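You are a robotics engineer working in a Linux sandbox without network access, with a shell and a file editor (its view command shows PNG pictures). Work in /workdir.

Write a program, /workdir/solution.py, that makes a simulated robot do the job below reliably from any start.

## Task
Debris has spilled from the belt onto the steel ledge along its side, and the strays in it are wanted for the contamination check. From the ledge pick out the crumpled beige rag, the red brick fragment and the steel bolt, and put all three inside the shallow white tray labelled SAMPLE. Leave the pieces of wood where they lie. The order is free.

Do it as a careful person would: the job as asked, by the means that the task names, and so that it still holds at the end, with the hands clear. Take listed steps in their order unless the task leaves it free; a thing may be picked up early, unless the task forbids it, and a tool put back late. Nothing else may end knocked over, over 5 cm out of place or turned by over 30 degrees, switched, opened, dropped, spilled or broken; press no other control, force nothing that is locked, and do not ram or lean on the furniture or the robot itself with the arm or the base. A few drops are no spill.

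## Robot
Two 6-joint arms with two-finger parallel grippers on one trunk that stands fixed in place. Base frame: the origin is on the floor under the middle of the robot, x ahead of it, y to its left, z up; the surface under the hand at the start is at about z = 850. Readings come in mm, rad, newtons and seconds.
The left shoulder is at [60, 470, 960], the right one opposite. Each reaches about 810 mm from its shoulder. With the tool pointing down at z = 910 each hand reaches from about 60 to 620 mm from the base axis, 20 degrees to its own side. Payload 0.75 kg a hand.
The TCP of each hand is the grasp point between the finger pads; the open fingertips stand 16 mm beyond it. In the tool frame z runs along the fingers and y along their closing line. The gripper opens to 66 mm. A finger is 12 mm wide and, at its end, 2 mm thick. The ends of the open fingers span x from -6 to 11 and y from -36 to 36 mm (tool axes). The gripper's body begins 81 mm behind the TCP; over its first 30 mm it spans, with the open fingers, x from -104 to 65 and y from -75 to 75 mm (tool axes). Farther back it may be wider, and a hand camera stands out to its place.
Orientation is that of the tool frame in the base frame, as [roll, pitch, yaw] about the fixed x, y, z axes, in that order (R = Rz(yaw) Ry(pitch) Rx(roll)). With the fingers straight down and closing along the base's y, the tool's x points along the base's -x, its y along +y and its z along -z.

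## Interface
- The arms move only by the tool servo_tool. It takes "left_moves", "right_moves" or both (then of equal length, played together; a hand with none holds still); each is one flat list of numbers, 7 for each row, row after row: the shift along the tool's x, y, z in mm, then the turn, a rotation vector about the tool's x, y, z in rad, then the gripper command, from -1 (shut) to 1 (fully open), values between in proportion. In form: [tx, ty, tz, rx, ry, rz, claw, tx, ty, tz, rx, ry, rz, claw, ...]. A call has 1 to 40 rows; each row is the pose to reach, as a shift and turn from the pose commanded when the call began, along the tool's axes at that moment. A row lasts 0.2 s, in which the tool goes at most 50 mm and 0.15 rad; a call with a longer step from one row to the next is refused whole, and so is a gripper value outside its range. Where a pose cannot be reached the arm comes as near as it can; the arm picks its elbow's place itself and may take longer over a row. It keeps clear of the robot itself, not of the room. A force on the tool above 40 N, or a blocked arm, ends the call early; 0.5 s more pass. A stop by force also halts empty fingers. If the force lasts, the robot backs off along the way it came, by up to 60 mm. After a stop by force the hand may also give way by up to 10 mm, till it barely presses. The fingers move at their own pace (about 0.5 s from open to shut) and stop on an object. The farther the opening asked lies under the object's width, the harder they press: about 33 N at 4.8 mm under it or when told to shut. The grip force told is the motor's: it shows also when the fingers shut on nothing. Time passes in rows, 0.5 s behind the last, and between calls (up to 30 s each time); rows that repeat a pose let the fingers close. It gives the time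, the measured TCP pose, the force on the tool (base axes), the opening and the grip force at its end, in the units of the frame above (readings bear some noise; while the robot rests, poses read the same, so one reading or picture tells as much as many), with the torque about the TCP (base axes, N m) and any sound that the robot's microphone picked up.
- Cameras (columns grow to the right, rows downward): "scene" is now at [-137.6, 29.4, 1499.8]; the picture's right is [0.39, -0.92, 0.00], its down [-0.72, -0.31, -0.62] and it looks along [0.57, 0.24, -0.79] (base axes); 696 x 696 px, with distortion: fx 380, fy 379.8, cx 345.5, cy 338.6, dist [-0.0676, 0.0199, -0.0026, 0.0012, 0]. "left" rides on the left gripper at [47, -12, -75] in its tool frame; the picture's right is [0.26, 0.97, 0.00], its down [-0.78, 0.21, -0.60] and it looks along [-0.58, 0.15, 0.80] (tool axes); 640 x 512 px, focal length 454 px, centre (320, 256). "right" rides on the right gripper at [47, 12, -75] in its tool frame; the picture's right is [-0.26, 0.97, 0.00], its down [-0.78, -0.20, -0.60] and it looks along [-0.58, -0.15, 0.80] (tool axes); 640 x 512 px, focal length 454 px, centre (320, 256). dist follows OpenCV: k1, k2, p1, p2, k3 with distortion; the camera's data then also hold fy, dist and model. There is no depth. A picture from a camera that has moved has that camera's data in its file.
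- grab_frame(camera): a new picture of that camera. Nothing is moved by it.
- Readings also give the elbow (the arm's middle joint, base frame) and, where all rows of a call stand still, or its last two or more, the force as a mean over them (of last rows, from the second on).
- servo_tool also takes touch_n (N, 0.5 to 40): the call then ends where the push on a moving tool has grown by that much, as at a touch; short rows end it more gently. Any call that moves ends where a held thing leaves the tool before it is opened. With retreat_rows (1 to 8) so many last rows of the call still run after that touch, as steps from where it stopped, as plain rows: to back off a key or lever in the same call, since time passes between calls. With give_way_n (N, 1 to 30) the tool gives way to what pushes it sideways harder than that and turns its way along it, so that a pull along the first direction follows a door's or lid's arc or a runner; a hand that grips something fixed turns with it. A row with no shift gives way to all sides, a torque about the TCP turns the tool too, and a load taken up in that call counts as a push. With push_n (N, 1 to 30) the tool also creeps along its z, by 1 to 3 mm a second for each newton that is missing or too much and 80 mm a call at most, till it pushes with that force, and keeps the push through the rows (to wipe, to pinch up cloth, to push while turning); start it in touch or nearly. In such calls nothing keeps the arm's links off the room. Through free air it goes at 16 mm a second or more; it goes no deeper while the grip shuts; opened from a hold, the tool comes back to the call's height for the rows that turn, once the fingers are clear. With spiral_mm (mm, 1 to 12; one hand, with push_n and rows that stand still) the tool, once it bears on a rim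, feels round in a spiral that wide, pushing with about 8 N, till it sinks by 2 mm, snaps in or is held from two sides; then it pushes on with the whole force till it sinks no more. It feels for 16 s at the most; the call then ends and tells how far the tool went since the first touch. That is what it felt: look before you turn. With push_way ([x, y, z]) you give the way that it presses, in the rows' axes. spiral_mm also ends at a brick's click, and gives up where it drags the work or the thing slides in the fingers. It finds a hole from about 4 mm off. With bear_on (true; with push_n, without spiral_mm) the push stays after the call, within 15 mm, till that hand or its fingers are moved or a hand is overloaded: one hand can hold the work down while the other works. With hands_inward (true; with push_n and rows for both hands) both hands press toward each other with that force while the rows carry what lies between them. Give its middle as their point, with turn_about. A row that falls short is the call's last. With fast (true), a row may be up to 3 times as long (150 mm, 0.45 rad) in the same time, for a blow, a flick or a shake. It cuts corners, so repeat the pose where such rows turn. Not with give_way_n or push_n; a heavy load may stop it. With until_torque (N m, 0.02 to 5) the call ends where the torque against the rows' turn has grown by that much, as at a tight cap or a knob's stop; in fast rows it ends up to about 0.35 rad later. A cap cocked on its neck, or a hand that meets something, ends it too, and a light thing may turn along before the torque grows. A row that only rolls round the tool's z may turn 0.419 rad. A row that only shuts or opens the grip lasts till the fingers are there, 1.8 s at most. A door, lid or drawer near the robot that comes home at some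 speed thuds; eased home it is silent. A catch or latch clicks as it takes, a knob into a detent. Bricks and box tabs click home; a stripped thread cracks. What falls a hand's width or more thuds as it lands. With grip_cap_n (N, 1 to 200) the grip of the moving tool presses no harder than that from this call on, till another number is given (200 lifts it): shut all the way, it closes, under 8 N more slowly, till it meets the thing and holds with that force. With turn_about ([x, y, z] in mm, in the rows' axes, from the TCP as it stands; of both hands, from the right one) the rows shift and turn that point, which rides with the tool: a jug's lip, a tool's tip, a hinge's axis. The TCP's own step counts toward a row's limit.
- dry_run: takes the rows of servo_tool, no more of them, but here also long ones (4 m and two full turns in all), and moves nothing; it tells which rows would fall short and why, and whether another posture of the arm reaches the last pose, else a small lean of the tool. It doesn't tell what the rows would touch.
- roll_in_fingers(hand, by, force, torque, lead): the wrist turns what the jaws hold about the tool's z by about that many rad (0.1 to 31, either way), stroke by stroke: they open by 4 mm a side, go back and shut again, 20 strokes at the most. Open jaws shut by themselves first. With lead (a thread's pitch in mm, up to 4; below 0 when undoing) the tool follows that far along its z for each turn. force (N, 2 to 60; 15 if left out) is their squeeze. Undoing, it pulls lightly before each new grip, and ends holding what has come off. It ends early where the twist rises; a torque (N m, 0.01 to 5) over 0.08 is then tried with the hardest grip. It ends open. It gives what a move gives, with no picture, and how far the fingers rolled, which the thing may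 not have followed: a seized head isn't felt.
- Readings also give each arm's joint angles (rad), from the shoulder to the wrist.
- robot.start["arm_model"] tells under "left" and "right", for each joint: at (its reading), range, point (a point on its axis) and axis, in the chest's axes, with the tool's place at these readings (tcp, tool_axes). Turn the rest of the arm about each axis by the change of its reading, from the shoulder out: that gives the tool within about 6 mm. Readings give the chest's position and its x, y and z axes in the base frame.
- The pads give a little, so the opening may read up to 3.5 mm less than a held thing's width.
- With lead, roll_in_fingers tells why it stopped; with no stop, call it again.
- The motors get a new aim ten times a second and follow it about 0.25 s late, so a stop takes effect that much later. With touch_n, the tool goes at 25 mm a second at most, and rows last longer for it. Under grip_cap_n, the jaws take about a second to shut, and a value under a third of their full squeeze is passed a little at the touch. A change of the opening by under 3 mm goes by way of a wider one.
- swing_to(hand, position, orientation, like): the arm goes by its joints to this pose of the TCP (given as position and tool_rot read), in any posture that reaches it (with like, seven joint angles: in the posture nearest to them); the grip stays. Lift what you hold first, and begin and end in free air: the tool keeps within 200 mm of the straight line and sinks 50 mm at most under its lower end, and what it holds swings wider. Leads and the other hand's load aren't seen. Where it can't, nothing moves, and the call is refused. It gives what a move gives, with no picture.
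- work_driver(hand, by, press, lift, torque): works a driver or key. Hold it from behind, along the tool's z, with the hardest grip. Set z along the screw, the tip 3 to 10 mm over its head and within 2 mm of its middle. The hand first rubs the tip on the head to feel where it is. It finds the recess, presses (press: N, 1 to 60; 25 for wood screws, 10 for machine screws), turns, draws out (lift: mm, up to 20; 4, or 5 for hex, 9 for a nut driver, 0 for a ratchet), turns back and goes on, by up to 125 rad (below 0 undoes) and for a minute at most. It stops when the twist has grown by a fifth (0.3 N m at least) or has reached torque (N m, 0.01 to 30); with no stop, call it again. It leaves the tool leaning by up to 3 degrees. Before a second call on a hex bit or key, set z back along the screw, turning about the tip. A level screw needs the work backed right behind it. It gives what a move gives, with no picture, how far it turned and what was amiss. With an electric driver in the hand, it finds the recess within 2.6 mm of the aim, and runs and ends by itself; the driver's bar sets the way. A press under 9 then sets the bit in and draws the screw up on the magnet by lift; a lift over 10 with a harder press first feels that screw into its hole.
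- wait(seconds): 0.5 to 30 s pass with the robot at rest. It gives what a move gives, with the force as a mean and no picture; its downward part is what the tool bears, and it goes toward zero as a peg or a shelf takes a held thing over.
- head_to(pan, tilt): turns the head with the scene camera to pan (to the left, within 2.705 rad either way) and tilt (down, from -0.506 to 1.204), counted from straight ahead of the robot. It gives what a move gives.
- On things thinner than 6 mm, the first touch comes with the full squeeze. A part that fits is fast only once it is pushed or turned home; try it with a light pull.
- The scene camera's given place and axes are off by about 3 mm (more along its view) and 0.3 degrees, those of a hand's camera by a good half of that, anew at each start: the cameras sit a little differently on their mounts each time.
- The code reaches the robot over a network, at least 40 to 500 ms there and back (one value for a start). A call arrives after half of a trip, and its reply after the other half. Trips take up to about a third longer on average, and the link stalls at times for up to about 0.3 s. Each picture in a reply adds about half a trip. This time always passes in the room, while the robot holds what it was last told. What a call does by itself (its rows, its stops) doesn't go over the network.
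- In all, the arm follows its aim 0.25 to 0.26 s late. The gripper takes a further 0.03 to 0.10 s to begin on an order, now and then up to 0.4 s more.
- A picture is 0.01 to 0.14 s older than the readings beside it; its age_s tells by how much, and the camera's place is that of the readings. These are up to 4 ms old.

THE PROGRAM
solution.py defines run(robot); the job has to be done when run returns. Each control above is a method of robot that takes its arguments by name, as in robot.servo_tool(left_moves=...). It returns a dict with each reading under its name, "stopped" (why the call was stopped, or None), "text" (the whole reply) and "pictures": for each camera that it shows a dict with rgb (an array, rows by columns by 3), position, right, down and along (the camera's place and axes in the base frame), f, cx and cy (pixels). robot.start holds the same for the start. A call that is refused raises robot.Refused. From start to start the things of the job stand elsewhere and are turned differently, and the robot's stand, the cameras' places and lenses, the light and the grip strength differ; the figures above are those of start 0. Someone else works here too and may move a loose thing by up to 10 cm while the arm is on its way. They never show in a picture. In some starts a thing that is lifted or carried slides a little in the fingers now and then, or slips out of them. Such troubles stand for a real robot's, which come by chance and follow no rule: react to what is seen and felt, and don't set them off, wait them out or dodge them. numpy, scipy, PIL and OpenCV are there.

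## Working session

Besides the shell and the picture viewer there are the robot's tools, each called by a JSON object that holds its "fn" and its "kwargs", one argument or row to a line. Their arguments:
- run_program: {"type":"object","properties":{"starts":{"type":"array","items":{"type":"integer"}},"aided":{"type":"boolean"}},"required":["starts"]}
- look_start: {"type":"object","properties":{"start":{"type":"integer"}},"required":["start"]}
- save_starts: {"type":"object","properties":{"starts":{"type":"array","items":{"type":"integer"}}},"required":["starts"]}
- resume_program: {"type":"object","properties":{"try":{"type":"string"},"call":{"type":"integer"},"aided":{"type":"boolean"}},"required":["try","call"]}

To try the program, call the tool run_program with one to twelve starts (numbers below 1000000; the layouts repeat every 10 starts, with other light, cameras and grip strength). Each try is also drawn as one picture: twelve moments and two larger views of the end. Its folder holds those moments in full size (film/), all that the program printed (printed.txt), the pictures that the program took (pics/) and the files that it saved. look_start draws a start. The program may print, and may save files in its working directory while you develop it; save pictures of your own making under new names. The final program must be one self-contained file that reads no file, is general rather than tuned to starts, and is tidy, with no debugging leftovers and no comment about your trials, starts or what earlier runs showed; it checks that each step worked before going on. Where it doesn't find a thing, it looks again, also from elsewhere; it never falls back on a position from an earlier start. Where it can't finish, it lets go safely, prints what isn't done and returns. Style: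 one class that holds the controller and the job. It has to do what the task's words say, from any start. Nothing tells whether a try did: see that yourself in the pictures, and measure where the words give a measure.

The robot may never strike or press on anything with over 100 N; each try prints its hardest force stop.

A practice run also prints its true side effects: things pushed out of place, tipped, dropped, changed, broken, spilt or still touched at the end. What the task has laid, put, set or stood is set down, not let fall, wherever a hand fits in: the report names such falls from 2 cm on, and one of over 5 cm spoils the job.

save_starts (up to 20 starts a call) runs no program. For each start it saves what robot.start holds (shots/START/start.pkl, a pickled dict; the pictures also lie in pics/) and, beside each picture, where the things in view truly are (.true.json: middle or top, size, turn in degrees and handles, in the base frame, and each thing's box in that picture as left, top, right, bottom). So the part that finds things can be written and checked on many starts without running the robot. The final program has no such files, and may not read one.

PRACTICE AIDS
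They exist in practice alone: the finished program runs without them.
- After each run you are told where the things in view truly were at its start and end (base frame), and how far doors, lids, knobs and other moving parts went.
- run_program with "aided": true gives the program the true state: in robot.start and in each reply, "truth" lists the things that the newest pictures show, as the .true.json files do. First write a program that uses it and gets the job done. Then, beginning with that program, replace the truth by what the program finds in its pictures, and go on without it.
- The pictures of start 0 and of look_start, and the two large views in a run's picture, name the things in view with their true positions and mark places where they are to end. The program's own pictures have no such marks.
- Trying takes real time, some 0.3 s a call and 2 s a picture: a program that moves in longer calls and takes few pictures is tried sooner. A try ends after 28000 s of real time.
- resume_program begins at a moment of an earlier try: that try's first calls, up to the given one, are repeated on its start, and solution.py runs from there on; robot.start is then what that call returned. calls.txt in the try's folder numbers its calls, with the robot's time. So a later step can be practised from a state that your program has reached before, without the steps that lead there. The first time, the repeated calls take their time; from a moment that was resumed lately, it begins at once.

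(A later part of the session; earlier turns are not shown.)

{"fn": "run_program", "kwargs": {
  "starts": [10,11,12,15,17,18,19],
  "aided": true
}}

```text
start 10: the program ran to its end; ended at 493 s after 239 calls; force stops 0; side effects: none; picture: runs/011_start10/film.png
truly, at the start (base frame, mm): brick fragment middle [257.0, -50.0, 859.0], turned 12.0 degrees; sample tray middle [350.0, 200.0, 887.0], turned -90.0 degrees; steel bolt middle [432.0, -69.0, 856.0], turned 156.0 degrees; rag middle [353.0, 498.0, 861.0], its own corners [[345.0, 525.0, 851.0], [293.0, 473.0, 851.0], [259.0, 443.0, 851.0], [485.0, 507.0, 851.0]], 46% lying open; plastic tray middle [355.0, -690.0, 887.0], turned -90.0 degrees; pine splinter middle [608.0, 350.0, 853.0], turned -34.0 degrees; plaster lump middle [624.0, 192.0, 856.0], turned -47.0 degrees; weathered splinter middle [607.0, -371.0, 892.0], turned -127.0 degrees; pine splinter middle [607.0, 428.0, 853.0], turned -48.0 degrees; chipboard sample middle [301.0, -170.0, 857.0], turned -90.0 degrees; pine splinter middle [622.0, -472.0, 867.0], turned -3.0 degrees; chipboard chip middle [598.0, -338.0, 868.0], turned -130.0 degrees; weathered wood sample middle [430.0, -180.0, 857.0], turned -90.0 degrees; plaster lump middle [648.0, 110.0, 855.0], turned -158.0 degrees
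truly, at the end (base frame, mm): brick fragment middle [405.0, 126.0, 863.0], turned 9.0 degrees; sample tray middle [350.0, 200.0, 887.0], turned -90.0 degrees; steel bolt middle [309.0, 110.0, 860.0], turned -77.0 degrees; rag middle [326.0, 230.0, 865.0], its own corners [[334.0, 223.0, 855.0], [274.0, 261.0, 854.0], [234.0, 231.0, 854.0], [383.0, 162.0, 859.0]], 30% lying open; pine sample middle [300.0, 660.0, 857.0], turned -90.0 degrees; plastic tray middle [355.0, -690.0, 887.0], turned -90.0 degrees; chipboard sample middle [301.0, -170.0, 857.0], turned -90.0 degrees; weathered splinter middle [607.0, -371.0, 892.0], turned -127.0 degrees; pine splinter middle [607.0, 428.0, 853.0], turned -48.0 degrees; pine splinter middle [612.0, 488.0, 852.0], turned -66.0 degrees; pine splinter middle [622.0, -472.0, 867.0], turned -3.0 degrees; weathered wood sample middle [430.0, -180.0, 857.0], turned -90.0 degrees; chipboard chip middle [598.0, -338.0, 868.0], turned -130.0 degrees; pine splinter middle [608.0, 350.0, 853.0], turned -34.0 degrees; pine splinter middle [599.0, 657.0, 852.0], turned -90.0 degrees; pine splinter middle [654.0, 530.0, 852.0], turned -38.0 degrees
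The brick, the bolt and the rag are in the tray.

start 11: the program ran to its end; ended at 466 s after 207 calls; force stops 0; side effects: none; picture: runs/011_start11/film.png
truly, at the start (base frame, mm): brick fragment middle [262.0, -90.0, 859.0], turned 125.0 degrees; sample tray middle [324.0, 149.0, 887.0], turned 91.0 degrees; steel bolt middle [456.0, -76.0, 856.0], turned 38.0 degrees; rag middle [353.0, 448.0, 861.0], its own corners [[345.0, 475.0, 851.0], [293.0, 423.0, 851.0], [259.0, 393.0, 851.0], [485.0, 457.0, 851.0]], 46% lying open; chipboard sample middle [301.0, -220.0, 857.0], turned -90.0 degrees; weathered wood sample middle [430.0, -230.0, 857.0], turned -90.0 degrees; pine splinter middle [608.0, 300.0, 853.0], turned -34.0 degrees; pine splinter middle [607.0, 378.0, 853.0], turned -48.0 degrees; plaster lump middle [624.0, 142.0, 856.0], turned -47.0 degrees; pine splinter middle [612.0, 438.0, 852.0], turned -66.0 degrees; pine sample middle [300.0, 610.0, 857.0], turned -90.0 degrees; plaster lump middle [641.0, -60.0, 869.0], turned -62.0 degrees; weathered offcut middle [639.0, -68.0, 857.0], turned -136.0 degrees; plaster lump middle [651.0, 0.0, 869.0], turned -149.0 degrees
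truly, at the end (base frame, mm): brick fragment middle [302.0, 51.0, 863.0], turned -72.0 degrees; sample tray middle [321.0, 145.0, 887.0], turned 91.0 degrees; steel bolt middle [256.0, 102.0, 860.0], turned -177.0 degrees; rag middle [331.0, 202.0, 864.0], its own corners [[324.0, 213.0, 855.0], [274.0, 236.0, 856.0], [220.0, 204.0, 855.0], [434.0, 146.0, 860.0]], 38% lying open; pine sample middle [300.0, 610.0, 857.0], turned -90.0 degrees; chipboard sample middle [301.0, -220.0, 857.0], turned -90.0 degrees; plastic tray middle [355.0, -740.0, 887.0], turned -90.0 degrees; weathered wood sample middle [430.0, -230.0, 857.0], turned -90.0 degrees; weathered splinter middle [607.0, -421.0, 892.0], turned -127.0 degrees; chipboard chip middle [598.0, -388.0, 868.0], turned -130.0 degrees; pine splinter middle [612.0, 438.0, 852.0], turned -66.0 degrees; pine splinter middle [622.0, -522.0, 867.0], turned -3.0 degrees; pine splinter middle [607.0, 378.0, 853.0], turned -48.0 degrees; pine splinter middle [599.0, 607.0, 852.0], turned -90.0 degrees; pine splinter middle [626.0, -355.0, 868.0], turned -103.0 degrees; pine splinter middle [608.0, 300.0, 853.0], turned -34.0 degrees
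The brick, the bolt and the rag are in the tray.

start 12: the program ran to its end; ended at 562 s after 248 calls; force stops 0; side effects: none; picture: runs/011_start12/film.png
truly, at the start (base frame, mm): brick fragment middle [252.0, -94.0, 859.0], turned -169.0 degrees; sample tray middle [364.0, 147.0, 887.0], turned 96.0 degrees; steel bolt middle [401.0, -72.0, 856.0], turned 50.0 degrees; rag middle [353.0, 448.0, 861.0], its own corners [[345.0, 475.0, 851.0], [293.0, 423.0, 851.0], [259.0, 393.0, 851.0], [485.0, 457.0, 851.0]], 46% lying open; pine splinter middle [608.0, 300.0, 853.0], turned -34.0 degrees; pine splinter middle [607.0, 378.0, 853.0], turned -48.0 degrees; chipboard sample middle [301.0, -220.0, 857.0], turned -90.0 degrees; plastic tray middle [355.0, -740.0, 887.0], turned -90.0 degrees; pine sample middle [300.0, 610.0, 857.0], turned -90.0 degrees; pine splinter middle [612.0, 438.0, 852.0], turned -66.0 degrees; weathered wood sample middle [430.0, -230.0, 857.0], turned -90.0 degrees; weathered splinter middle [607.0, -421.0, 892.0], turned -127.0 degrees; plaster lump middle [624.0, 142.0, 856.0], turned -47.0 degrees; chipboard chip middle [598.0, -388.0, 868.0], turned -130.0 degrees; pine splinter middle [622.0, -522.0, 867.0], turned -3.0 degrees
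truly, at the end (base frame, mm): brick fragment middle [357.0, 61.0, 863.0], turned 102.0 degrees; sample tray middle [364.0, 147.0, 887.0], turned 96.0 degrees; steel bolt middle [407.0, 144.0, 860.0], turned 141.0 degrees; rag middle [294.0, 173.0, 867.0], its own corners [[316.0, 195.0, 855.0], [246.0, 154.0, 866.0], [254.0, 90.0, 898.0], [386.0, 165.0, 855.0]], 26% lying open; pine sample middle [300.0, 610.0, 857.0], turned -90.0 degrees; chipboard sample middle [301.0, -220.0, 857.0], turned -90.0 degrees; plastic tray middle [355.0, -740.0, 887.0], turned -90.0 degrees; weathered wood sample middle [430.0, -230.0, 857.0], turned -90.0 degrees; weathered splinter middle [607.0, -421.0, 892.0], turned -127.0 degrees; chipboard chip middle [598.0, -388.0, 868.0], turned -130.0 degrees; pine splinter middle [612.0, 438.0, 852.0], turned -66.0 degrees; pine splinter middle [622.0, -522.0, 867.0], turned -3.0 degrees; pine splinter middle [607.0, 378.0, 853.0], turned -48.0 degrees; pine splinter middle [599.0, 607.0, 852.0], turned -90.0 degrees; pine splinter middle [626.0, -355.0, 868.0], turned -103.0 degrees; pine splinter middle [608.0, 300.0, 853.0], turned -34.0 degrees
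The brick, the bolt and the rag are in the tray.

start 15: the program ran to its end; ended at 405 s after 199 calls; force stops 0; side effects: none; picture: runs/011_start15/film.png
truly, at the start (base frame, mm): brick fragment middle [245.0, -95.0, 859.0], turned -167.0 degrees; sample tray middle [317.0, 151.0, 887.0], turned 102.0 degrees; steel bolt middle [362.0, -174.0, 856.0], turned -118.0 degrees; rag middle [353.0, 448.0, 861.0], its own corners [[345.0, 475.0, 851.0], [293.0, 423.0, 851.0], [259.0, 393.0, 851.0], [485.0, 457.0, 851.0]], 46% lying open; pine splinter middle [608.0, 300.0, 853.0], turned -34.0 degrees; pine splinter middle [607.0, 378.0, 853.0], turned -48.0 degrees; pine splinter middle [612.0, 438.0, 852.0], turned -66.0 degrees; chipboard sample middle [301.0, -220.0, 857.0], turned -90.0 degrees; plaster lump middle [624.0, 142.0, 856.0], turned -47.0 degrees; plastic tray middle [355.0, -740.0, 887.0], turned -90.0 degrees; pine sample middle [300.0, 610.0, 857.0], turned -90.0 degrees; weathered wood sample middle [430.0, -230.0, 857.0], turned -90.0 degrees; weathered splinter middle [607.0, -421.0, 892.0], turned -127.0 degrees; pine splinter middle [654.0, 480.0, 852.0], turned -38.0 degrees; chipboard chip middle [598.0, -388.0, 868.0], turned -130.0 degrees; pine splinter middle [622.0, -522.0, 867.0], turned -3.0 degrees
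truly, at the end (base frame, mm): brick fragment middle [301.0, 73.0, 863.0], turned -147.0 degrees; sample tray middle [317.0, 151.0, 887.0], turned 102.0 degrees; steel bolt middle [384.0, 55.0, 859.0], turned 98.0 degrees; rag middle [289.0, 188.0, 865.0], its own corners [[309.0, 156.0, 855.0], [228.0, 195.0, 854.0], [187.0, 202.0, 855.0], [379.0, 123.0, 856.0]], 30% lying open; pine sample middle [300.0, 610.0, 857.0], turned -90.0 degrees; chipboard sample middle [301.0, -220.0, 857.0], turned -90.0 degrees; plastic tray middle [355.0, -740.0, 887.0], turned -90.0 degrees; weathered wood sample middle [430.0, -230.0, 857.0], turned -90.0 degrees; weathered splinter middle [607.0, -421.0, 892.0], turned -127.0 degrees; chipboard chip middle [598.0, -388.0, 868.0], turned -130.0 degrees; pine splinter middle [612.0, 438.0, 852.0], turned -66.0 degrees; pine splinter middle [622.0, -522.0, 867.0], turned -3.0 degrees; pine splinter middle [607.0, 378.0, 853.0], turned -48.0 degrees; pine splinter middle [599.0, 607.0, 852.0], turned -90.0 degrees; pine splinter middle [626.0, -355.0, 868.0], turned -103.0 degrees; pine splinter middle [608.0, 300.0, 853.0], turned -34.0 degrees
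The brick, the bolt and the rag are in the tray.

start 17: the program ran to its end; ended at 385 s after 198 calls; force stops 0; side effects: none; picture: runs/011_start17/film.png
truly, at the start (base frame, mm): brick fragment middle [241.0, -37.0, 859.0], turned 123.0 degrees; sample tray middle [312.0, 217.0, 887.0], turned -84.0 degrees; steel bolt middle [353.0, -79.0, 856.0], turned 156.0 degrees; rag middle [353.0, 498.0, 861.0], its own corners [[345.0, 525.0, 851.0], [293.0, 473.0, 851.0], [259.0, 443.0, 851.0], [485.0, 507.0, 851.0]], 46% lying open; plastic tray middle [355.0, -690.0, 887.0], turned -90.0 degrees; pine splinter middle [608.0, 350.0, 853.0], turned -34.0 degrees; pine sample middle [300.0, 660.0, 857.0], turned -90.0 degrees; pine splinter middle [607.0, 428.0, 853.0], turned -48.0 degrees; weathered splinter middle [607.0, -371.0, 892.0], turned -127.0 degrees; chipboard sample middle [301.0, -170.0, 857.0], turned -90.0 degrees; pine splinter middle [612.0, 488.0, 852.0], turned -66.0 degrees; pine splinter middle [622.0, -472.0, 867.0], turned -3.0 degrees; chipboard chip middle [598.0, -338.0, 868.0], turned -130.0 degrees; plaster lump middle [624.0, 192.0, 856.0], turned -47.0 degrees; weathered wood sample middle [430.0, -180.0, 857.0], turned -90.0 degrees
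truly, at the end (base frame, mm): brick fragment middle [308.0, 129.0, 863.0], turned 103.0 degrees; sample tray middle [311.0, 221.0, 887.0], turned -84.0 degrees; steel bolt middle [390.0, 127.0, 860.0], turned -180.0 degrees; rag middle [293.0, 253.0, 865.0], its own corners [[343.0, 246.0, 855.0], [246.0, 283.0, 855.0], [206.0, 288.0, 855.0], [286.0, 162.0, 863.0]], 39% lying open; pine sample middle [300.0, 660.0, 857.0], turned -90.0 degrees; plastic tray middle [355.0, -690.0, 887.0], turned -90.0 degrees; chipboard sample middle [301.0, -170.0, 857.0], turned -90.0 degrees; weathered splinter middle [607.0, -371.0, 892.0], turned -127.0 degrees; pine splinter middle [607.0, 428.0, 853.0], turned -48.0 degrees; pine splinter middle [622.0, -472.0, 867.0], turned -3.0 degrees; weathered wood sample middle [430.0, -180.0, 857.0], turned -90.0 degrees; chipboard chip middle [598.0, -338.0, 868.0], turned -130.0 degrees; pine splinter middle [608.0, 350.0, 853.0], turned -34.0 degrees; pine splinter middle [599.0, 657.0, 852.0], turned -90.0 degrees; pine splinter middle [626.0, -305.0, 868.0], turned -103.0 degrees; pine splinter middle [654.0, 530.0, 852.0], turned -38.0 degrees
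The brick, the bolt and the rag are in the tray.

start 18: the program ran to its end; ended at 512 s after 246 calls; force stops 0; side effects: none; picture: runs/011_start18/film.png
truly, at the start (base frame, mm): brick fragment middle [260.0, -90.0, 859.0], turned -115.0 degrees; sample tray middle [361.0, 175.0, 887.0], turned -90.0 degrees; steel bolt middle [345.0, -140.0, 856.0], turned -41.0 degrees; rag middle [353.0, 448.0, 861.0], its own corners [[345.0, 475.0, 851.0], [293.0, 423.0, 851.0], [259.0, 393.0, 851.0], [485.0, 457.0, 851.0]], 46% lying open; chipboard sample middle [301.0, -220.0, 857.0], turned -90.0 degrees; plastic tray middle [355.0, -740.0, 887.0], turned -90.0 degrees; weathered wood sample middle [430.0, -230.0, 857.0], turned -90.0 degrees; weathered splinter middle [607.0, -421.0, 892.0], turned -127.0 degrees; pine splinter middle [608.0, 300.0, 853.0], turned -34.0 degrees; chipboard chip middle [598.0, -388.0, 868.0], turned -130.0 degrees; pine splinter middle [607.0, 378.0, 853.0], turned -48.0 degrees; pine splinter middle [622.0, -522.0, 867.0], turned -3.0 degrees; pine sample middle [300.0, 610.0, 857.0], turned -90.0 degrees
truly, at the end (base frame, mm): brick fragment middle [373.0, 77.0, 863.0], turned -96.0 degrees; sample tray middle [361.0, 175.0, 887.0], turned -90.0 degrees; steel bolt middle [295.0, 77.0, 860.0], turned 1.0 degrees; rag middle [354.0, 196.0, 865.0], its own corners [[333.0, 209.0, 854.0], [300.0, 229.0, 859.0], [244.0, 197.0, 867.0], [382.0, 166.0, 855.0]], 38% lying open; pine sample middle [300.0, 610.0, 857.0], turned -90.0 degrees; chipboard sample middle [301.0, -220.0, 857.0], turned -90.0 degrees; plastic tray middle [355.0, -740.0, 887.0], turned -90.0 degrees; weathered wood sample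 middle [430.0, -230.0, 857.0], turned -90.0 degrees; weathered splinter middle [607.0, -421.0, 892.0], turned -127.0 degrees; chipboard chip middle [598.0, -388.0, 868.0], turned -130.0 degrees; pine splinter middle [612.0, 438.0, 852.0], turned -66.0 degrees; pine splinter middle [622.0, -522.0, 867.0], turned -3.0 degrees; pine splinter middle [607.0, 378.0, 853.0], turned -48.0 degrees; pine splinter middle [599.0, 607.0, 852.0], turned -90.0 degrees; pine splinter middle [626.0, -355.0, 868.0], turned -103.0 degrees; pine splinter middle [608.0, 300.0, 853.0], turned -34.0 degrees
The brick, the bolt and the rag are in the tray.

start 19: the program ran to its end; ended at 483 s after 242 calls; force stops 0; side effects: none; picture: runs/011_start19/film.png
truly, at the start (base frame, mm): brick fragment middle [321.0, -74.0, 859.0], turned 15.0 degrees; sample tray middle [377.0, 186.0, 887.0], turned 3.0 degrees; steel bolt middle [402.0, -157.0, 856.0], turned 25.0 degrees; rag middle [353.0, 448.0, 861.0], its own corners [[345.0, 475.0, 851.0], [293.0, 423.0, 851.0], [259.0, 393.0, 851.0], [485.0, 457.0, 851.0]], 46% lying open; chipboard sample middle [301.0, -220.0, 857.0], turned -90.0 degrees; weathered wood sample middle [430.0, -230.0, 857.0], turned -90.0 degrees; pine splinter middle [608.0, 300.0, 853.0], turned -34.0 degrees; pine splinter middle [607.0, 378.0, 853.0], turned -48.0 degrees; pine sample middle [300.0, 610.0, 857.0], turned -90.0 degrees; pine splinter middle [612.0, 438.0, 852.0], turned -66.0 degrees; plaster lump middle [641.0, -60.0, 869.0], turned -62.0 degrees; weathered offcut middle [639.0, -68.0, 857.0], turned -136.0 degrees; plaster lump middle [624.0, 142.0, 856.0], turned -47.0 degrees; plaster lump middle [651.0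, 0.0, 869.0], turned -149.0 degrees; pine splinter middle [658.0, -102.0, 867.0], turned -158.0 degrees
truly, at the end (base frame, mm): brick fragment middle [327.0, 150.0, 863.0], turned 24.0 degrees; sample tray middle [377.0, 186.0, 887.0], turned 3.0 degrees; steel bolt middle [432.0, 135.0, 860.0], turned 101.0 degrees; rag middle [389.0, 236.0, 866.0], its own corners [[381.0, 218.0, 855.0], [400.0, 168.0, 855.0], [459.0, 148.0, 871.0], [375.0, 303.0, 864.0]], 33% lying open; pine sample middle [300.0, 610.0, 857.0], turned -90.0 degrees; chipboard sample middle [301.0, -220.0, 857.0], turned -90.0 degrees; plastic tray middle [355.0, -740.0, 887.0], turned -90.0 degrees; weathered wood sample middle [430.0, -230.0, 857.0], turned -90.0 degrees; weathered splinter middle [607.0, -421.0, 892.0], turned -127.0 degrees; chipboard chip middle [598.0, -388.0, 868.0], turned -130.0 degrees; pine splinter middle [612.0, 438.0, 852.0], turned -66.0 degrees; pine splinter middle [622.0, -522.0, 867.0], turned -3.0 degrees; pine splinter middle [607.0, 378.0, 853.0], turned -48.0 degrees; pine splinter middle [599.0, 607.0, 852.0], turned -90.0 degrees; pine splinter middle [626.0, -355.0, 868.0], turned -103.0 degrees; pine splinter middle [654.0, 480.0, 852.0], turned -38.0 degrees
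The brick, the bolt and the rag are in the tray.
```

```bash
cd /workdir/dev; ls -la; cat build.sh; wc -l p*.py z_dev.py; ls /workdir/runs | tail -30
```

```text
total 540
drwxr-xr-x 2 agent agent  4096 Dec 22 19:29 .
drwxr-xr-x 8 agent agent  4096 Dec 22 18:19 ..
-rw-r--r-- 1 agent agent  3996 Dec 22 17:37 ba.py
-rw-r--r-- 1 agent agent 98657 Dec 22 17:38 ba_003_start4_left.pkl
-rw-r--r-- 1 agent agent 98710 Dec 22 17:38 ba_003_start4_right.pkl
-rw-r--r-- 1 agent agent 98594 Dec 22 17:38 ba_003_start6_left.pkl
-rw-r--r-- 1 agent agent 98687 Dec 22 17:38 ba_003_start6_right.pkl
-rwxr-xr-x 1 agent agent   200 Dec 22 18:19 build.sh
-rw-r--r-- 1 agent agent  1033 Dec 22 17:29 common.py
-rw-r--r-- 1 agent agent  1366 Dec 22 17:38 fitm.py
-rw-r--r-- 1 agent agent   777 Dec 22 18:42 lg.py
-rw-r--r-- 1 agent agent   293 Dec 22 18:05 off.py
-rw-r--r-- 1 agent agent  5919 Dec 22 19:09 p0_head.py
-rw-r--r-- 1 agent agent  9405 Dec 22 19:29 p1_kin.py
-rw-r--r-- 1 agent agent  9379 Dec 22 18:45 p2_cam.py
-rw-r--r-- 1 agent agent  9965 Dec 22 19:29 p3_see.py
-rw-r--r-- 1 agent agent  9315 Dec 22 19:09 p4_plan.py
-rw-r--r-- 1 agent agent 10722 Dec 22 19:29 p5_job.py
-rw-r--r-- 1 agent agent   975 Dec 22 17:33 pnp0.py
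-rw-r--r-- 1 agent agent   111 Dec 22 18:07 sub.py
-rw-r--r-- 1 agent agent   332 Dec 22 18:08 t2.py
-rw-r--r-- 1 agent agent  1278 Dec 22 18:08 t_cal.py
-rw-r--r-- 1 agent agent  1065 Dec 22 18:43 t_cal2.py
-rw-r--r-- 1 agent agent   811 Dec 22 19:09 t_ledge.py
-rw-r--r-- 1 agent agent  1028 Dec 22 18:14 t_plan.py
-rw-r--r-- 1 agent agent  1148 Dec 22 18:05 t_see.py
-rw-r--r-- 1 agent agent   743 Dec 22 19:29 tr.py
-rw-r--r-- 1 agent agent  3089 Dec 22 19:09 z_dev.py
#!/bin/bash
cd /workdir/dev
if [ "$1" = final ]; then cat p[0-9]_*.py > ../solution.py; else cat p[0-9]_*.py z_dev.py > ../solution.py; fi
python3 -m py_compile ../solution.py && wc -l ../solution.py
  157 p0_head.py
  168 p1_kin.py
  162 p2_cam.py
  166 p3_see.py
  143 p4_plan.py
  218 p5_job.py
   17 pnp0.py
   53 z_dev.py
 1084 total
002_start0
003_start4
003_start6
004_start0
007_start1
008_start1
009_start0
009_start3
009_start4
009_start6
010_start3
010_start4
010_start6
011_start10
011_start11
011_start12
011_start15
011_start17
011_start18
011_start19
```

```bash
cd /workdir/dev; cat p0_head.py p1_kin.py
```

```text
"""Picks the brick fragment, the bolt and the rag off the ledge and sets them down in the white tray.

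Lengths are in mm and angles in rad, in the base frame. A "read" pose is one that the motors tell;
a "true" pose is corrected by the joint offsets, which the program measures with its cameras.
"""
from contextlib import suppress
from itertools import combinations, product
from types import SimpleNamespace as Record

import cv2
import numpy as np
from scipy.ndimage import maximum_filter1d, uniform_filter1d
from scipy.optimize import least_squares
from scipy.spatial import ConvexHull
from scipy.spatial.transform import Rotation

SIDES = {"right": -1, "left": 1}
JOINTS = [0, 1, 3, 4, 5, 6]  # the third entry of the readings is no joint on these arms
UP = np.array([0.0, 0.0, 1.0])
# Friction leaves each joint short of its aim, on its way up (first row) and down; the lags are refined within a range.
JOINT_LAG = np.radians([[0.2, 0.1, 0.2, 0.1, 0.3, 0.2], [-0.2, -1.8, -1.0, -0.1, -0.2, -0.2]])
LAG_RANGE = np.radians([0.6, 1.4, 1.0, 0.6, 0.8, 0.6])

LEDGE_Z = 850.0
FLOOR_Z = LEDGE_Z + 4  # inside the tray
RIM_Z = LEDGE_Z + 75
CARRY_Z = RIM_Z + 28  # the lowest point of a travelling hand and its load
TRAY_HALF = np.array([170.5, 125.5])
TRAY_CORNER = 26.0
TRAY_WALL = 13.0  # from the rim's outer edge to the edge of the floor
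HEIGHTS = {"brick": 19.0, "bolt": 10.0, "rag": 12.0}
BOLT_HALF = np.array([28.0, 4.5])
RAG_HANG = 170.0  # below the finger tips
COMPASS = np.array([[np.cos(angle), np.sin(angle)] for angle in np.arange(16) * np.pi / 8])
LEANS = np.vstack([[[0.0, 0.0]], *(size * COMPASS[::2] for size in (0.08, 0.16, 0.24, 0.34))])
COST_LIMIT = 22.0  # a plan that costs more is not tried
TIGHT_COST = 10.0  # a thing whose grasp costs more is first slid into the open
RELAY_COST = 12.0  # of passing a thing to the other arm by way of the ledge
TRIES = 8  # for each thing
OUTLOOKS = (120.0, -350.0, 600.0)  # places along the ledge that the head turns to

FULL_OPENING = 66.0
TIP = 16.0
# Sections of a finger in the tool frame: z, least x, greatest x, thickness.
FINGER = np.array([[16, -6, 8, 3], [8, -7, 11, 6], [0, -9, 13, 9], [-10, -12, 15, 13], [-20, -16, 18, 17],
                   [-30, -19, 20, 22], [-40, -23, 24, 26], [-50, -27, 30, 28], [-60, -29, 30, 28],
                   [-75, -24, 24, 28]], float)
# The undersides of the finger rail and of the two cameras in the tool frame.
BODY = np.array([*product((-33, 0, 33), (-76, -38, 0, 38, 76), [-80]), *product((38, 65), (-24, 24), [-66]),
                 *product((-110, -70), (-24, 24), [-90])], float)

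# Pictures are redrawn from above on this map: one cell a millimetre, rows along x, columns along y.
MAP_ORIGIN = np.array([120.0, -750.0])
MAP_SHAPE = (620, 1700)


def turn(axis, angle):
    return Rotation.from_rotvec(np.multiply.outer(angle, axis)).as_matrix()


def apply(axes, vector):
    return (axes @ np.asarray(vector)[..., None])[..., 0]


def length(vector):
    return np.linalg.norm(vector, axis=-1)


def unit(vector):
    return vector / length(vector)[..., None]


def flat_turn(angle):
    return turn(UP, angle)[..., :2, :2]


def at_height(xy, z):
    xy = np.asarray(xy, float)
    return np.concatenate([xy, np.broadcast_to(z, xy.shape[:-1])[..., None]], -1)


def angle_about(axis, start, end):
    """The turn about the axis that brings the one vector into the other's plane."""
    along = (axis * start).sum(-1) * (axis * end).sum(-1)
    return np.arctan2((np.cross(start, end) * axis).sum(-1), (start * end).sum(-1) - along)


def tool_axes(yaw, lean=(0.0, 0.0)):
    """Axes of a tool that points down, turned by yaw, its tip swung out by the level vector lean."""
    swing = Rotation.from_rotvec(np.cross(at_height(lean, 0.0), UP)).as_matrix()
    return swing @ turn(UP, yaw) @ np.diag([-1.0, 1.0, -1.0])


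def hand_points(opening):
    """Points on the two fingers and under the hand's body, in the tool frame."""
    fingers = [[x, side * (opening / 2 + out), z] for side in (-1, 1) for z, least, greatest, thick in FINGER
               for x in (least, 0, greatest) for out in (0, thick)]
    return np.vstack([fingers, BODY])


def release_opening(width):
    return FULL_OPENING if width > 42 else width + 16


def disk(size):
    return cv2.getStructuringElement(cv2.MORPH_ELLIPSE, (size, size))


def morph(mask, operation, size):
    return cv2.morphologyEx(mask.astype(np.uint8), operation, disk(size)) > 0


def blobs(mask):
    count, labels, stats, _ = cv2.connectedComponentsWithStats(mask.astype(np.uint8))
    return [labels == k for k in range(1, count) if stats[k, cv2.CC_STAT_AREA] > 300]


def sample(layer, xy):
    """The values of a map layer at places on the map."""
    cell = np.rint(xy - MAP_ORIGIN).astype(int)
    return layer[cell[..., 0].clip(0, MAP_SHAPE[0] - 1), cell[..., 1].clip(0, MAP_SHAPE[1] - 1)]


def places(mask):
    return np.argwhere(mask) + MAP_ORIGIN


def hull_mask(xy):
    """The map cells within the convex hull of some places."""
    corners = cv2.convexHull(np.rint(xy - MAP_ORIGIN)[:, ::-1].astype(np.int32))
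    return cv2.fillConvexPoly(np.zeros(MAP_SHAPE, np.uint8), corners, 1) > 0


def distance_to(mask):
    return cv2.distanceTransform((~mask).astype(np.uint8), cv2.DIST_L2, 5).clip(0, 500)


def risk(gap):
    """The cost of passing something with this gap."""
    return 12 * np.exp(-np.maximum(gap, -30) / 3.5)


class StrayPicker:
    """Drives the arms and the cameras, and does the job with them."""

    def __init__(self, robot):
        self.robot = robot
        self.state = robot.start
        self.arms = {hand: self.make_arm(hand) for hand in SIDES}
        self.mounts = {camera: np.zeros(6) for camera in ("scene", *SIDES)}
        self.ledge_colour = {}
        self.ledge = None
        self.tray = None
        self.clutter = np.zeros(MAP_SHAPE, bool)
        self.things = {}
        self.relayed = set()

    # ---------------------------------------------------------------- kinematics

    def make_arm(self, hand):
        model = self.robot.start["arm_model"][hand]
        chest = np.array(self.state["chest position"])
        at, limits, point, axis = (np.array(model[key])[JOINTS] for key in ("at", "range", "point", "axis"))
        tool = Rotation.from_matrix(np.array(model["tool_axes"]).T).as_matrix()
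        return Record(at=at, limits=limits, point=point + chest, axis=unit(axis), tool=tool,
                      tcp=np.array(model["tcp"]) + chest, offsets=np.zeros(6), lag=JOINT_LAG.copy(),
                      command=at, claw=1.0, load=None)

    def forward(self, hand, joints):
        arm = self.arms[hand]
        axes, shift = np.eye(3), np.zeros(3)
        for i in range(6):
            step = turn(arm.axis[i], joints[..., i] - arm.at[i])
            shift = shift + apply(axes, arm.point[i] - step @ arm.point[i])
            axes = axes @ step
        return axes @ arm.tcp + shift, axes @ arm.tool

    def inverse(self, hand, position, axes):
        """The joint angles for a pose, with the elbow up and the wrist bent down."""
        arm = self.arms[hand]
        shoulder, elbow, wrist = arm.point[[1, 2, 4]]
        upper, fore, pointing = elbow - shoulder, wrist - elbow, arm.tool[:, 2]
        reach = position - apply(axes, arm.tool.T @ (arm.tcp - wrist)) - shoulder
        swing = angle_about(arm.axis[0], wrist - shoulder, reach)
        reach = apply(turn(arm.axis[0], -swing), reach)
        cosine = (length(reach) ** 2 - upper @ upper - fore @ fore) / (2 * length(upper) * length(fore))
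        bend = np.arccos(cosine.clip(-1, 1)) - angle_about(arm.axis[2], upper, fore)
        lift = angle_about(arm.axis[1], upper + turn(arm.axis[2], bend) @ fore, reach)
        carried = turn(arm.axis[0], swing) @ turn(arm.axis[1], lift) @ turn(arm.axis[2], bend)
        rest = np.swapaxes(carried, -1, -2) @ axes
        twist = angle_about(arm.axis[3], pointing, rest[..., 2])
        rest = turn(arm.axis[3], -twist) @ rest
        tilt = angle_about(arm.axis[4], pointing, rest[..., 2])
        roll = angle_about(arm.axis[5], arm.tool[:, 0], (turn(arm.axis[4], -tilt) @ rest)[..., 0])
        joints = arm.at + np.stack([swing, lift, bend, twist, tilt, roll], -1)
        return (joints + np.pi) % (2 * np.pi) - np.pi

    def read_pose(self, hand):
        axes = Rotation.from_euler("xyz", self.state[hand + "_tool_rot"]).as_matrix()
        return np.array(self.state[hand + "_position"]), axes

    def joints(self, hand):
        return self.inverse(hand, *self.read_pose(hand))

    def pose(self, hand):
        return self.forward(hand, self.joints(hand) + self.arms[hand].offsets)

    def joints_for(self, hand, position, axes):
        return self.inverse(hand, position, axes) - self.arms[hand].offsets

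    def reaches(self, hand, position, axes):
        """Whether true poses can be taken with room to the joints' ends and the elbow still bent."""
        joints, limits = self.joints_for(hand, position, axes), self.arms[hand].limits
        within = ((joints > limits[:, 0] + 0.12) & (joints < limits[:, 1] - 0.12)).all(-1)
        return within & (joints[..., 2] > 0.62) & (joints[..., 4] > 0.3) & (abs(joints[..., 3]) < 1.2)

    # ---------------------------------------------------------------- motion

    def opening(self, hand):
        return self.state[hand + "_opening"]

    def play(self, hand, joints, **options):
        """Sends the read poses of these joint angles as rows."""
        arm = self.arms[hand]
        for first in range(0, len(joints), 20):
            origin, frame = self.forward(hand, arm.command)
            positions, axes = self.forward(hand, joints[first:first + 20])
            rows = np.column_stack([(positions - origin) @ frame, Rotation.from_matrix(frame.T @ axes).as_rotvec(),
                                    np.full(len(positions), arm.claw)])
            self.state = self.robot.servo_tool(**{hand + "_moves": rows.ravel().tolist()}, **options)
            if self.state["stopped"]:
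                arm.command = self.joints(hand)
                raise RuntimeError(self.state["stopped"])
            arm.command = joints[first:first + 20][-1]

    def line(self, hand, start, end, pace):
        """Joint angles that take the tool straight from start to end, easing in and out; pace is in mm a row."""
        positions, frames = self.forward(hand, np.array([start, end]))
        path = self.inverse(hand, np.linspace(*positions, 30), np.linspace(*frames, 30))
        path[:, 5] = np.linspace(start[5], end[5], 30)
        path[[0, -1]] = start, end
        steps = np.maximum(abs(np.diff(path, axis=0)).sum(-1) / 0.14, length(positions[1] - positions[0]) / 29 / pace)
        rows = np.concatenate([[0], np.cumsum(steps + 1e-6)])
        count = int(rows[-1] * 1.3) + 3
        speed = np.minimum(np.minimum(np.arange(1, count + 1), np.arange(count, 0, -1)), 1 + count / 5)
        marks = np.append(np.cumsum(speed) / speed.sum(), 1) * rows[-1]
        return np.column_stack([np.interp(marks, rows, angles) for angles in path.T])

    def move(self, hand, position, axes, pace=35.0, learn=True):
        """Goes along a line to a true pose. Each joint is aimed beyond its goal by the lag of its friction."""
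        arm = self.arms[hand]
        before, goal = self.joints(hand), self.joints_for(hand, position, axes)
        lagging = ((goal < before).astype(int), np.arange(6))
        moving = abs(goal - before) > 0.002
        self.play(hand, self.line(hand, arm.command, np.where(moving, goal + arm.lag[lagging], arm.command), pace))
        if learn:
            arm.lag[lagging] += 0.7 * moving * (goal - self.joints(hand))
            arm.lag = arm.lag.clip(JOINT_LAG - LAG_RANGE, JOINT_LAG + LAG_RANGE)

    def come_down(self, hand, position, axes):
        """Sinks to a true pose in stages, so that the joints keep their ways and their lags get known."""
        top = CARRY_Z + self.lowest(hand, axes)
        self.move(hand, at_height(position[:2], top), axes)
        for above in (55, 35, 20, 9, 3, 0, -2, -4):
            now = self.pose(hand)[0]
            if above <= 0 and length(now[:2] - position[:2]) < 1.8 and now[2] < position[2] + 6:
                return
            if position[2] + above < now[2] + (3 if above <= 0 else -3):
                self.move(hand, at_height(position[:2], position[2] + above), axes, pace=15.0)
                if above < 30 and self.pose(hand)[0][2] > position[2] + above + 14:
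                    raise RuntimeError("something is in the way")

    def lower(self, hand, position, axes, press=-2.0):
        """Sinks in short steps till the soft arm stays behind, borne by something, and then aims only press mm
        deeper than it stands; returns how far above the pose that is."""
        arm = self.arms[hand]
        aim = z = self.pose(hand)[0][2]
        while aim > position[2] - 35:
            aim -= 6 if aim > position[2] + 9 else 3
            self.move(hand, at_height(position[:2], aim), axes, pace=5.0, learn=False)
            before, z = z, self.pose(hand)[0][2]
            if before - z < 1.2 and z - aim > (3.5 if z < position[2] + 3 else 8):
                break
        deep, eased = self.inverse(hand, at_height([position[:2]] * 2, [aim, z - press]), np.array([axes] * 2))
        self.play(hand, self.line(hand, arm.command, arm.command + eased - deep, 5.0))
        return z - position[2]

    def grip(self, hand, opening):
        """Sets the fingers' opening; at 0 they shut with their full squeeze."""
        arm = self.arms[hand]
        arm.claw = float(np.clip(2 * opening / FULL_OPENING - 1, -1, 1))
        self.play(hand, np.tile(arm.command, (2, 1)))

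    def lowest(self, hand, axes):
        """How far the hand or its load hangs below the TCP."""
        load, points = self.arms[hand].load, hand_points(self.opening(hand))
        if load is None:
            return -(axes[..., 2, :] @ points.T).min(-1)
        return -(axes[..., 2, :] @ np.vstack([points, load.points]).T).min(-1) + load.hang

    def rise(self, hand):
        """Goes straight up till the hand and its load are clear of the tray's rim."""
        position, axes = self.pose(hand)
        z = CARRY_Z + self.lowest(hand, axes)
        if position[2] < z - 8:
            self.move(hand, at_height(position[:2], z), axes, pace=20.0)

    def travel(self, hand, position, axes):
        """Goes to a true pose, or to the place above it where the hand and its load clear the tray's rim."""
        self.rise(hand)
        self.move(hand, at_height(position[:2], max(position[2], CARRY_Z + self.lowest(hand, axes))), axes)

    def park(self, hand):
        """Takes the hand out of the head camera's way; there its commanded pose is set anew."""
        arm = self.arms[hand]
        position, axes = arm.point[1] + [230, 0, 150], tool_axes(0.0)
        if length(self.read_pose(hand)[0] - position) < 25:
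            return
        self.rise(hand)
        joints = self.inverse(hand, position, axes)
        self.play(hand, self.line(hand, arm.command, joints, 40.0))
        self.state = self.robot.swing_to(hand=hand, position=position.tolist(), orientation=[np.pi, 0.0, np.pi],
                                         like=self.state[hand + "_joint angles"])
        arm.command, arm.lag = joints, JOINT_LAG.copy()
```

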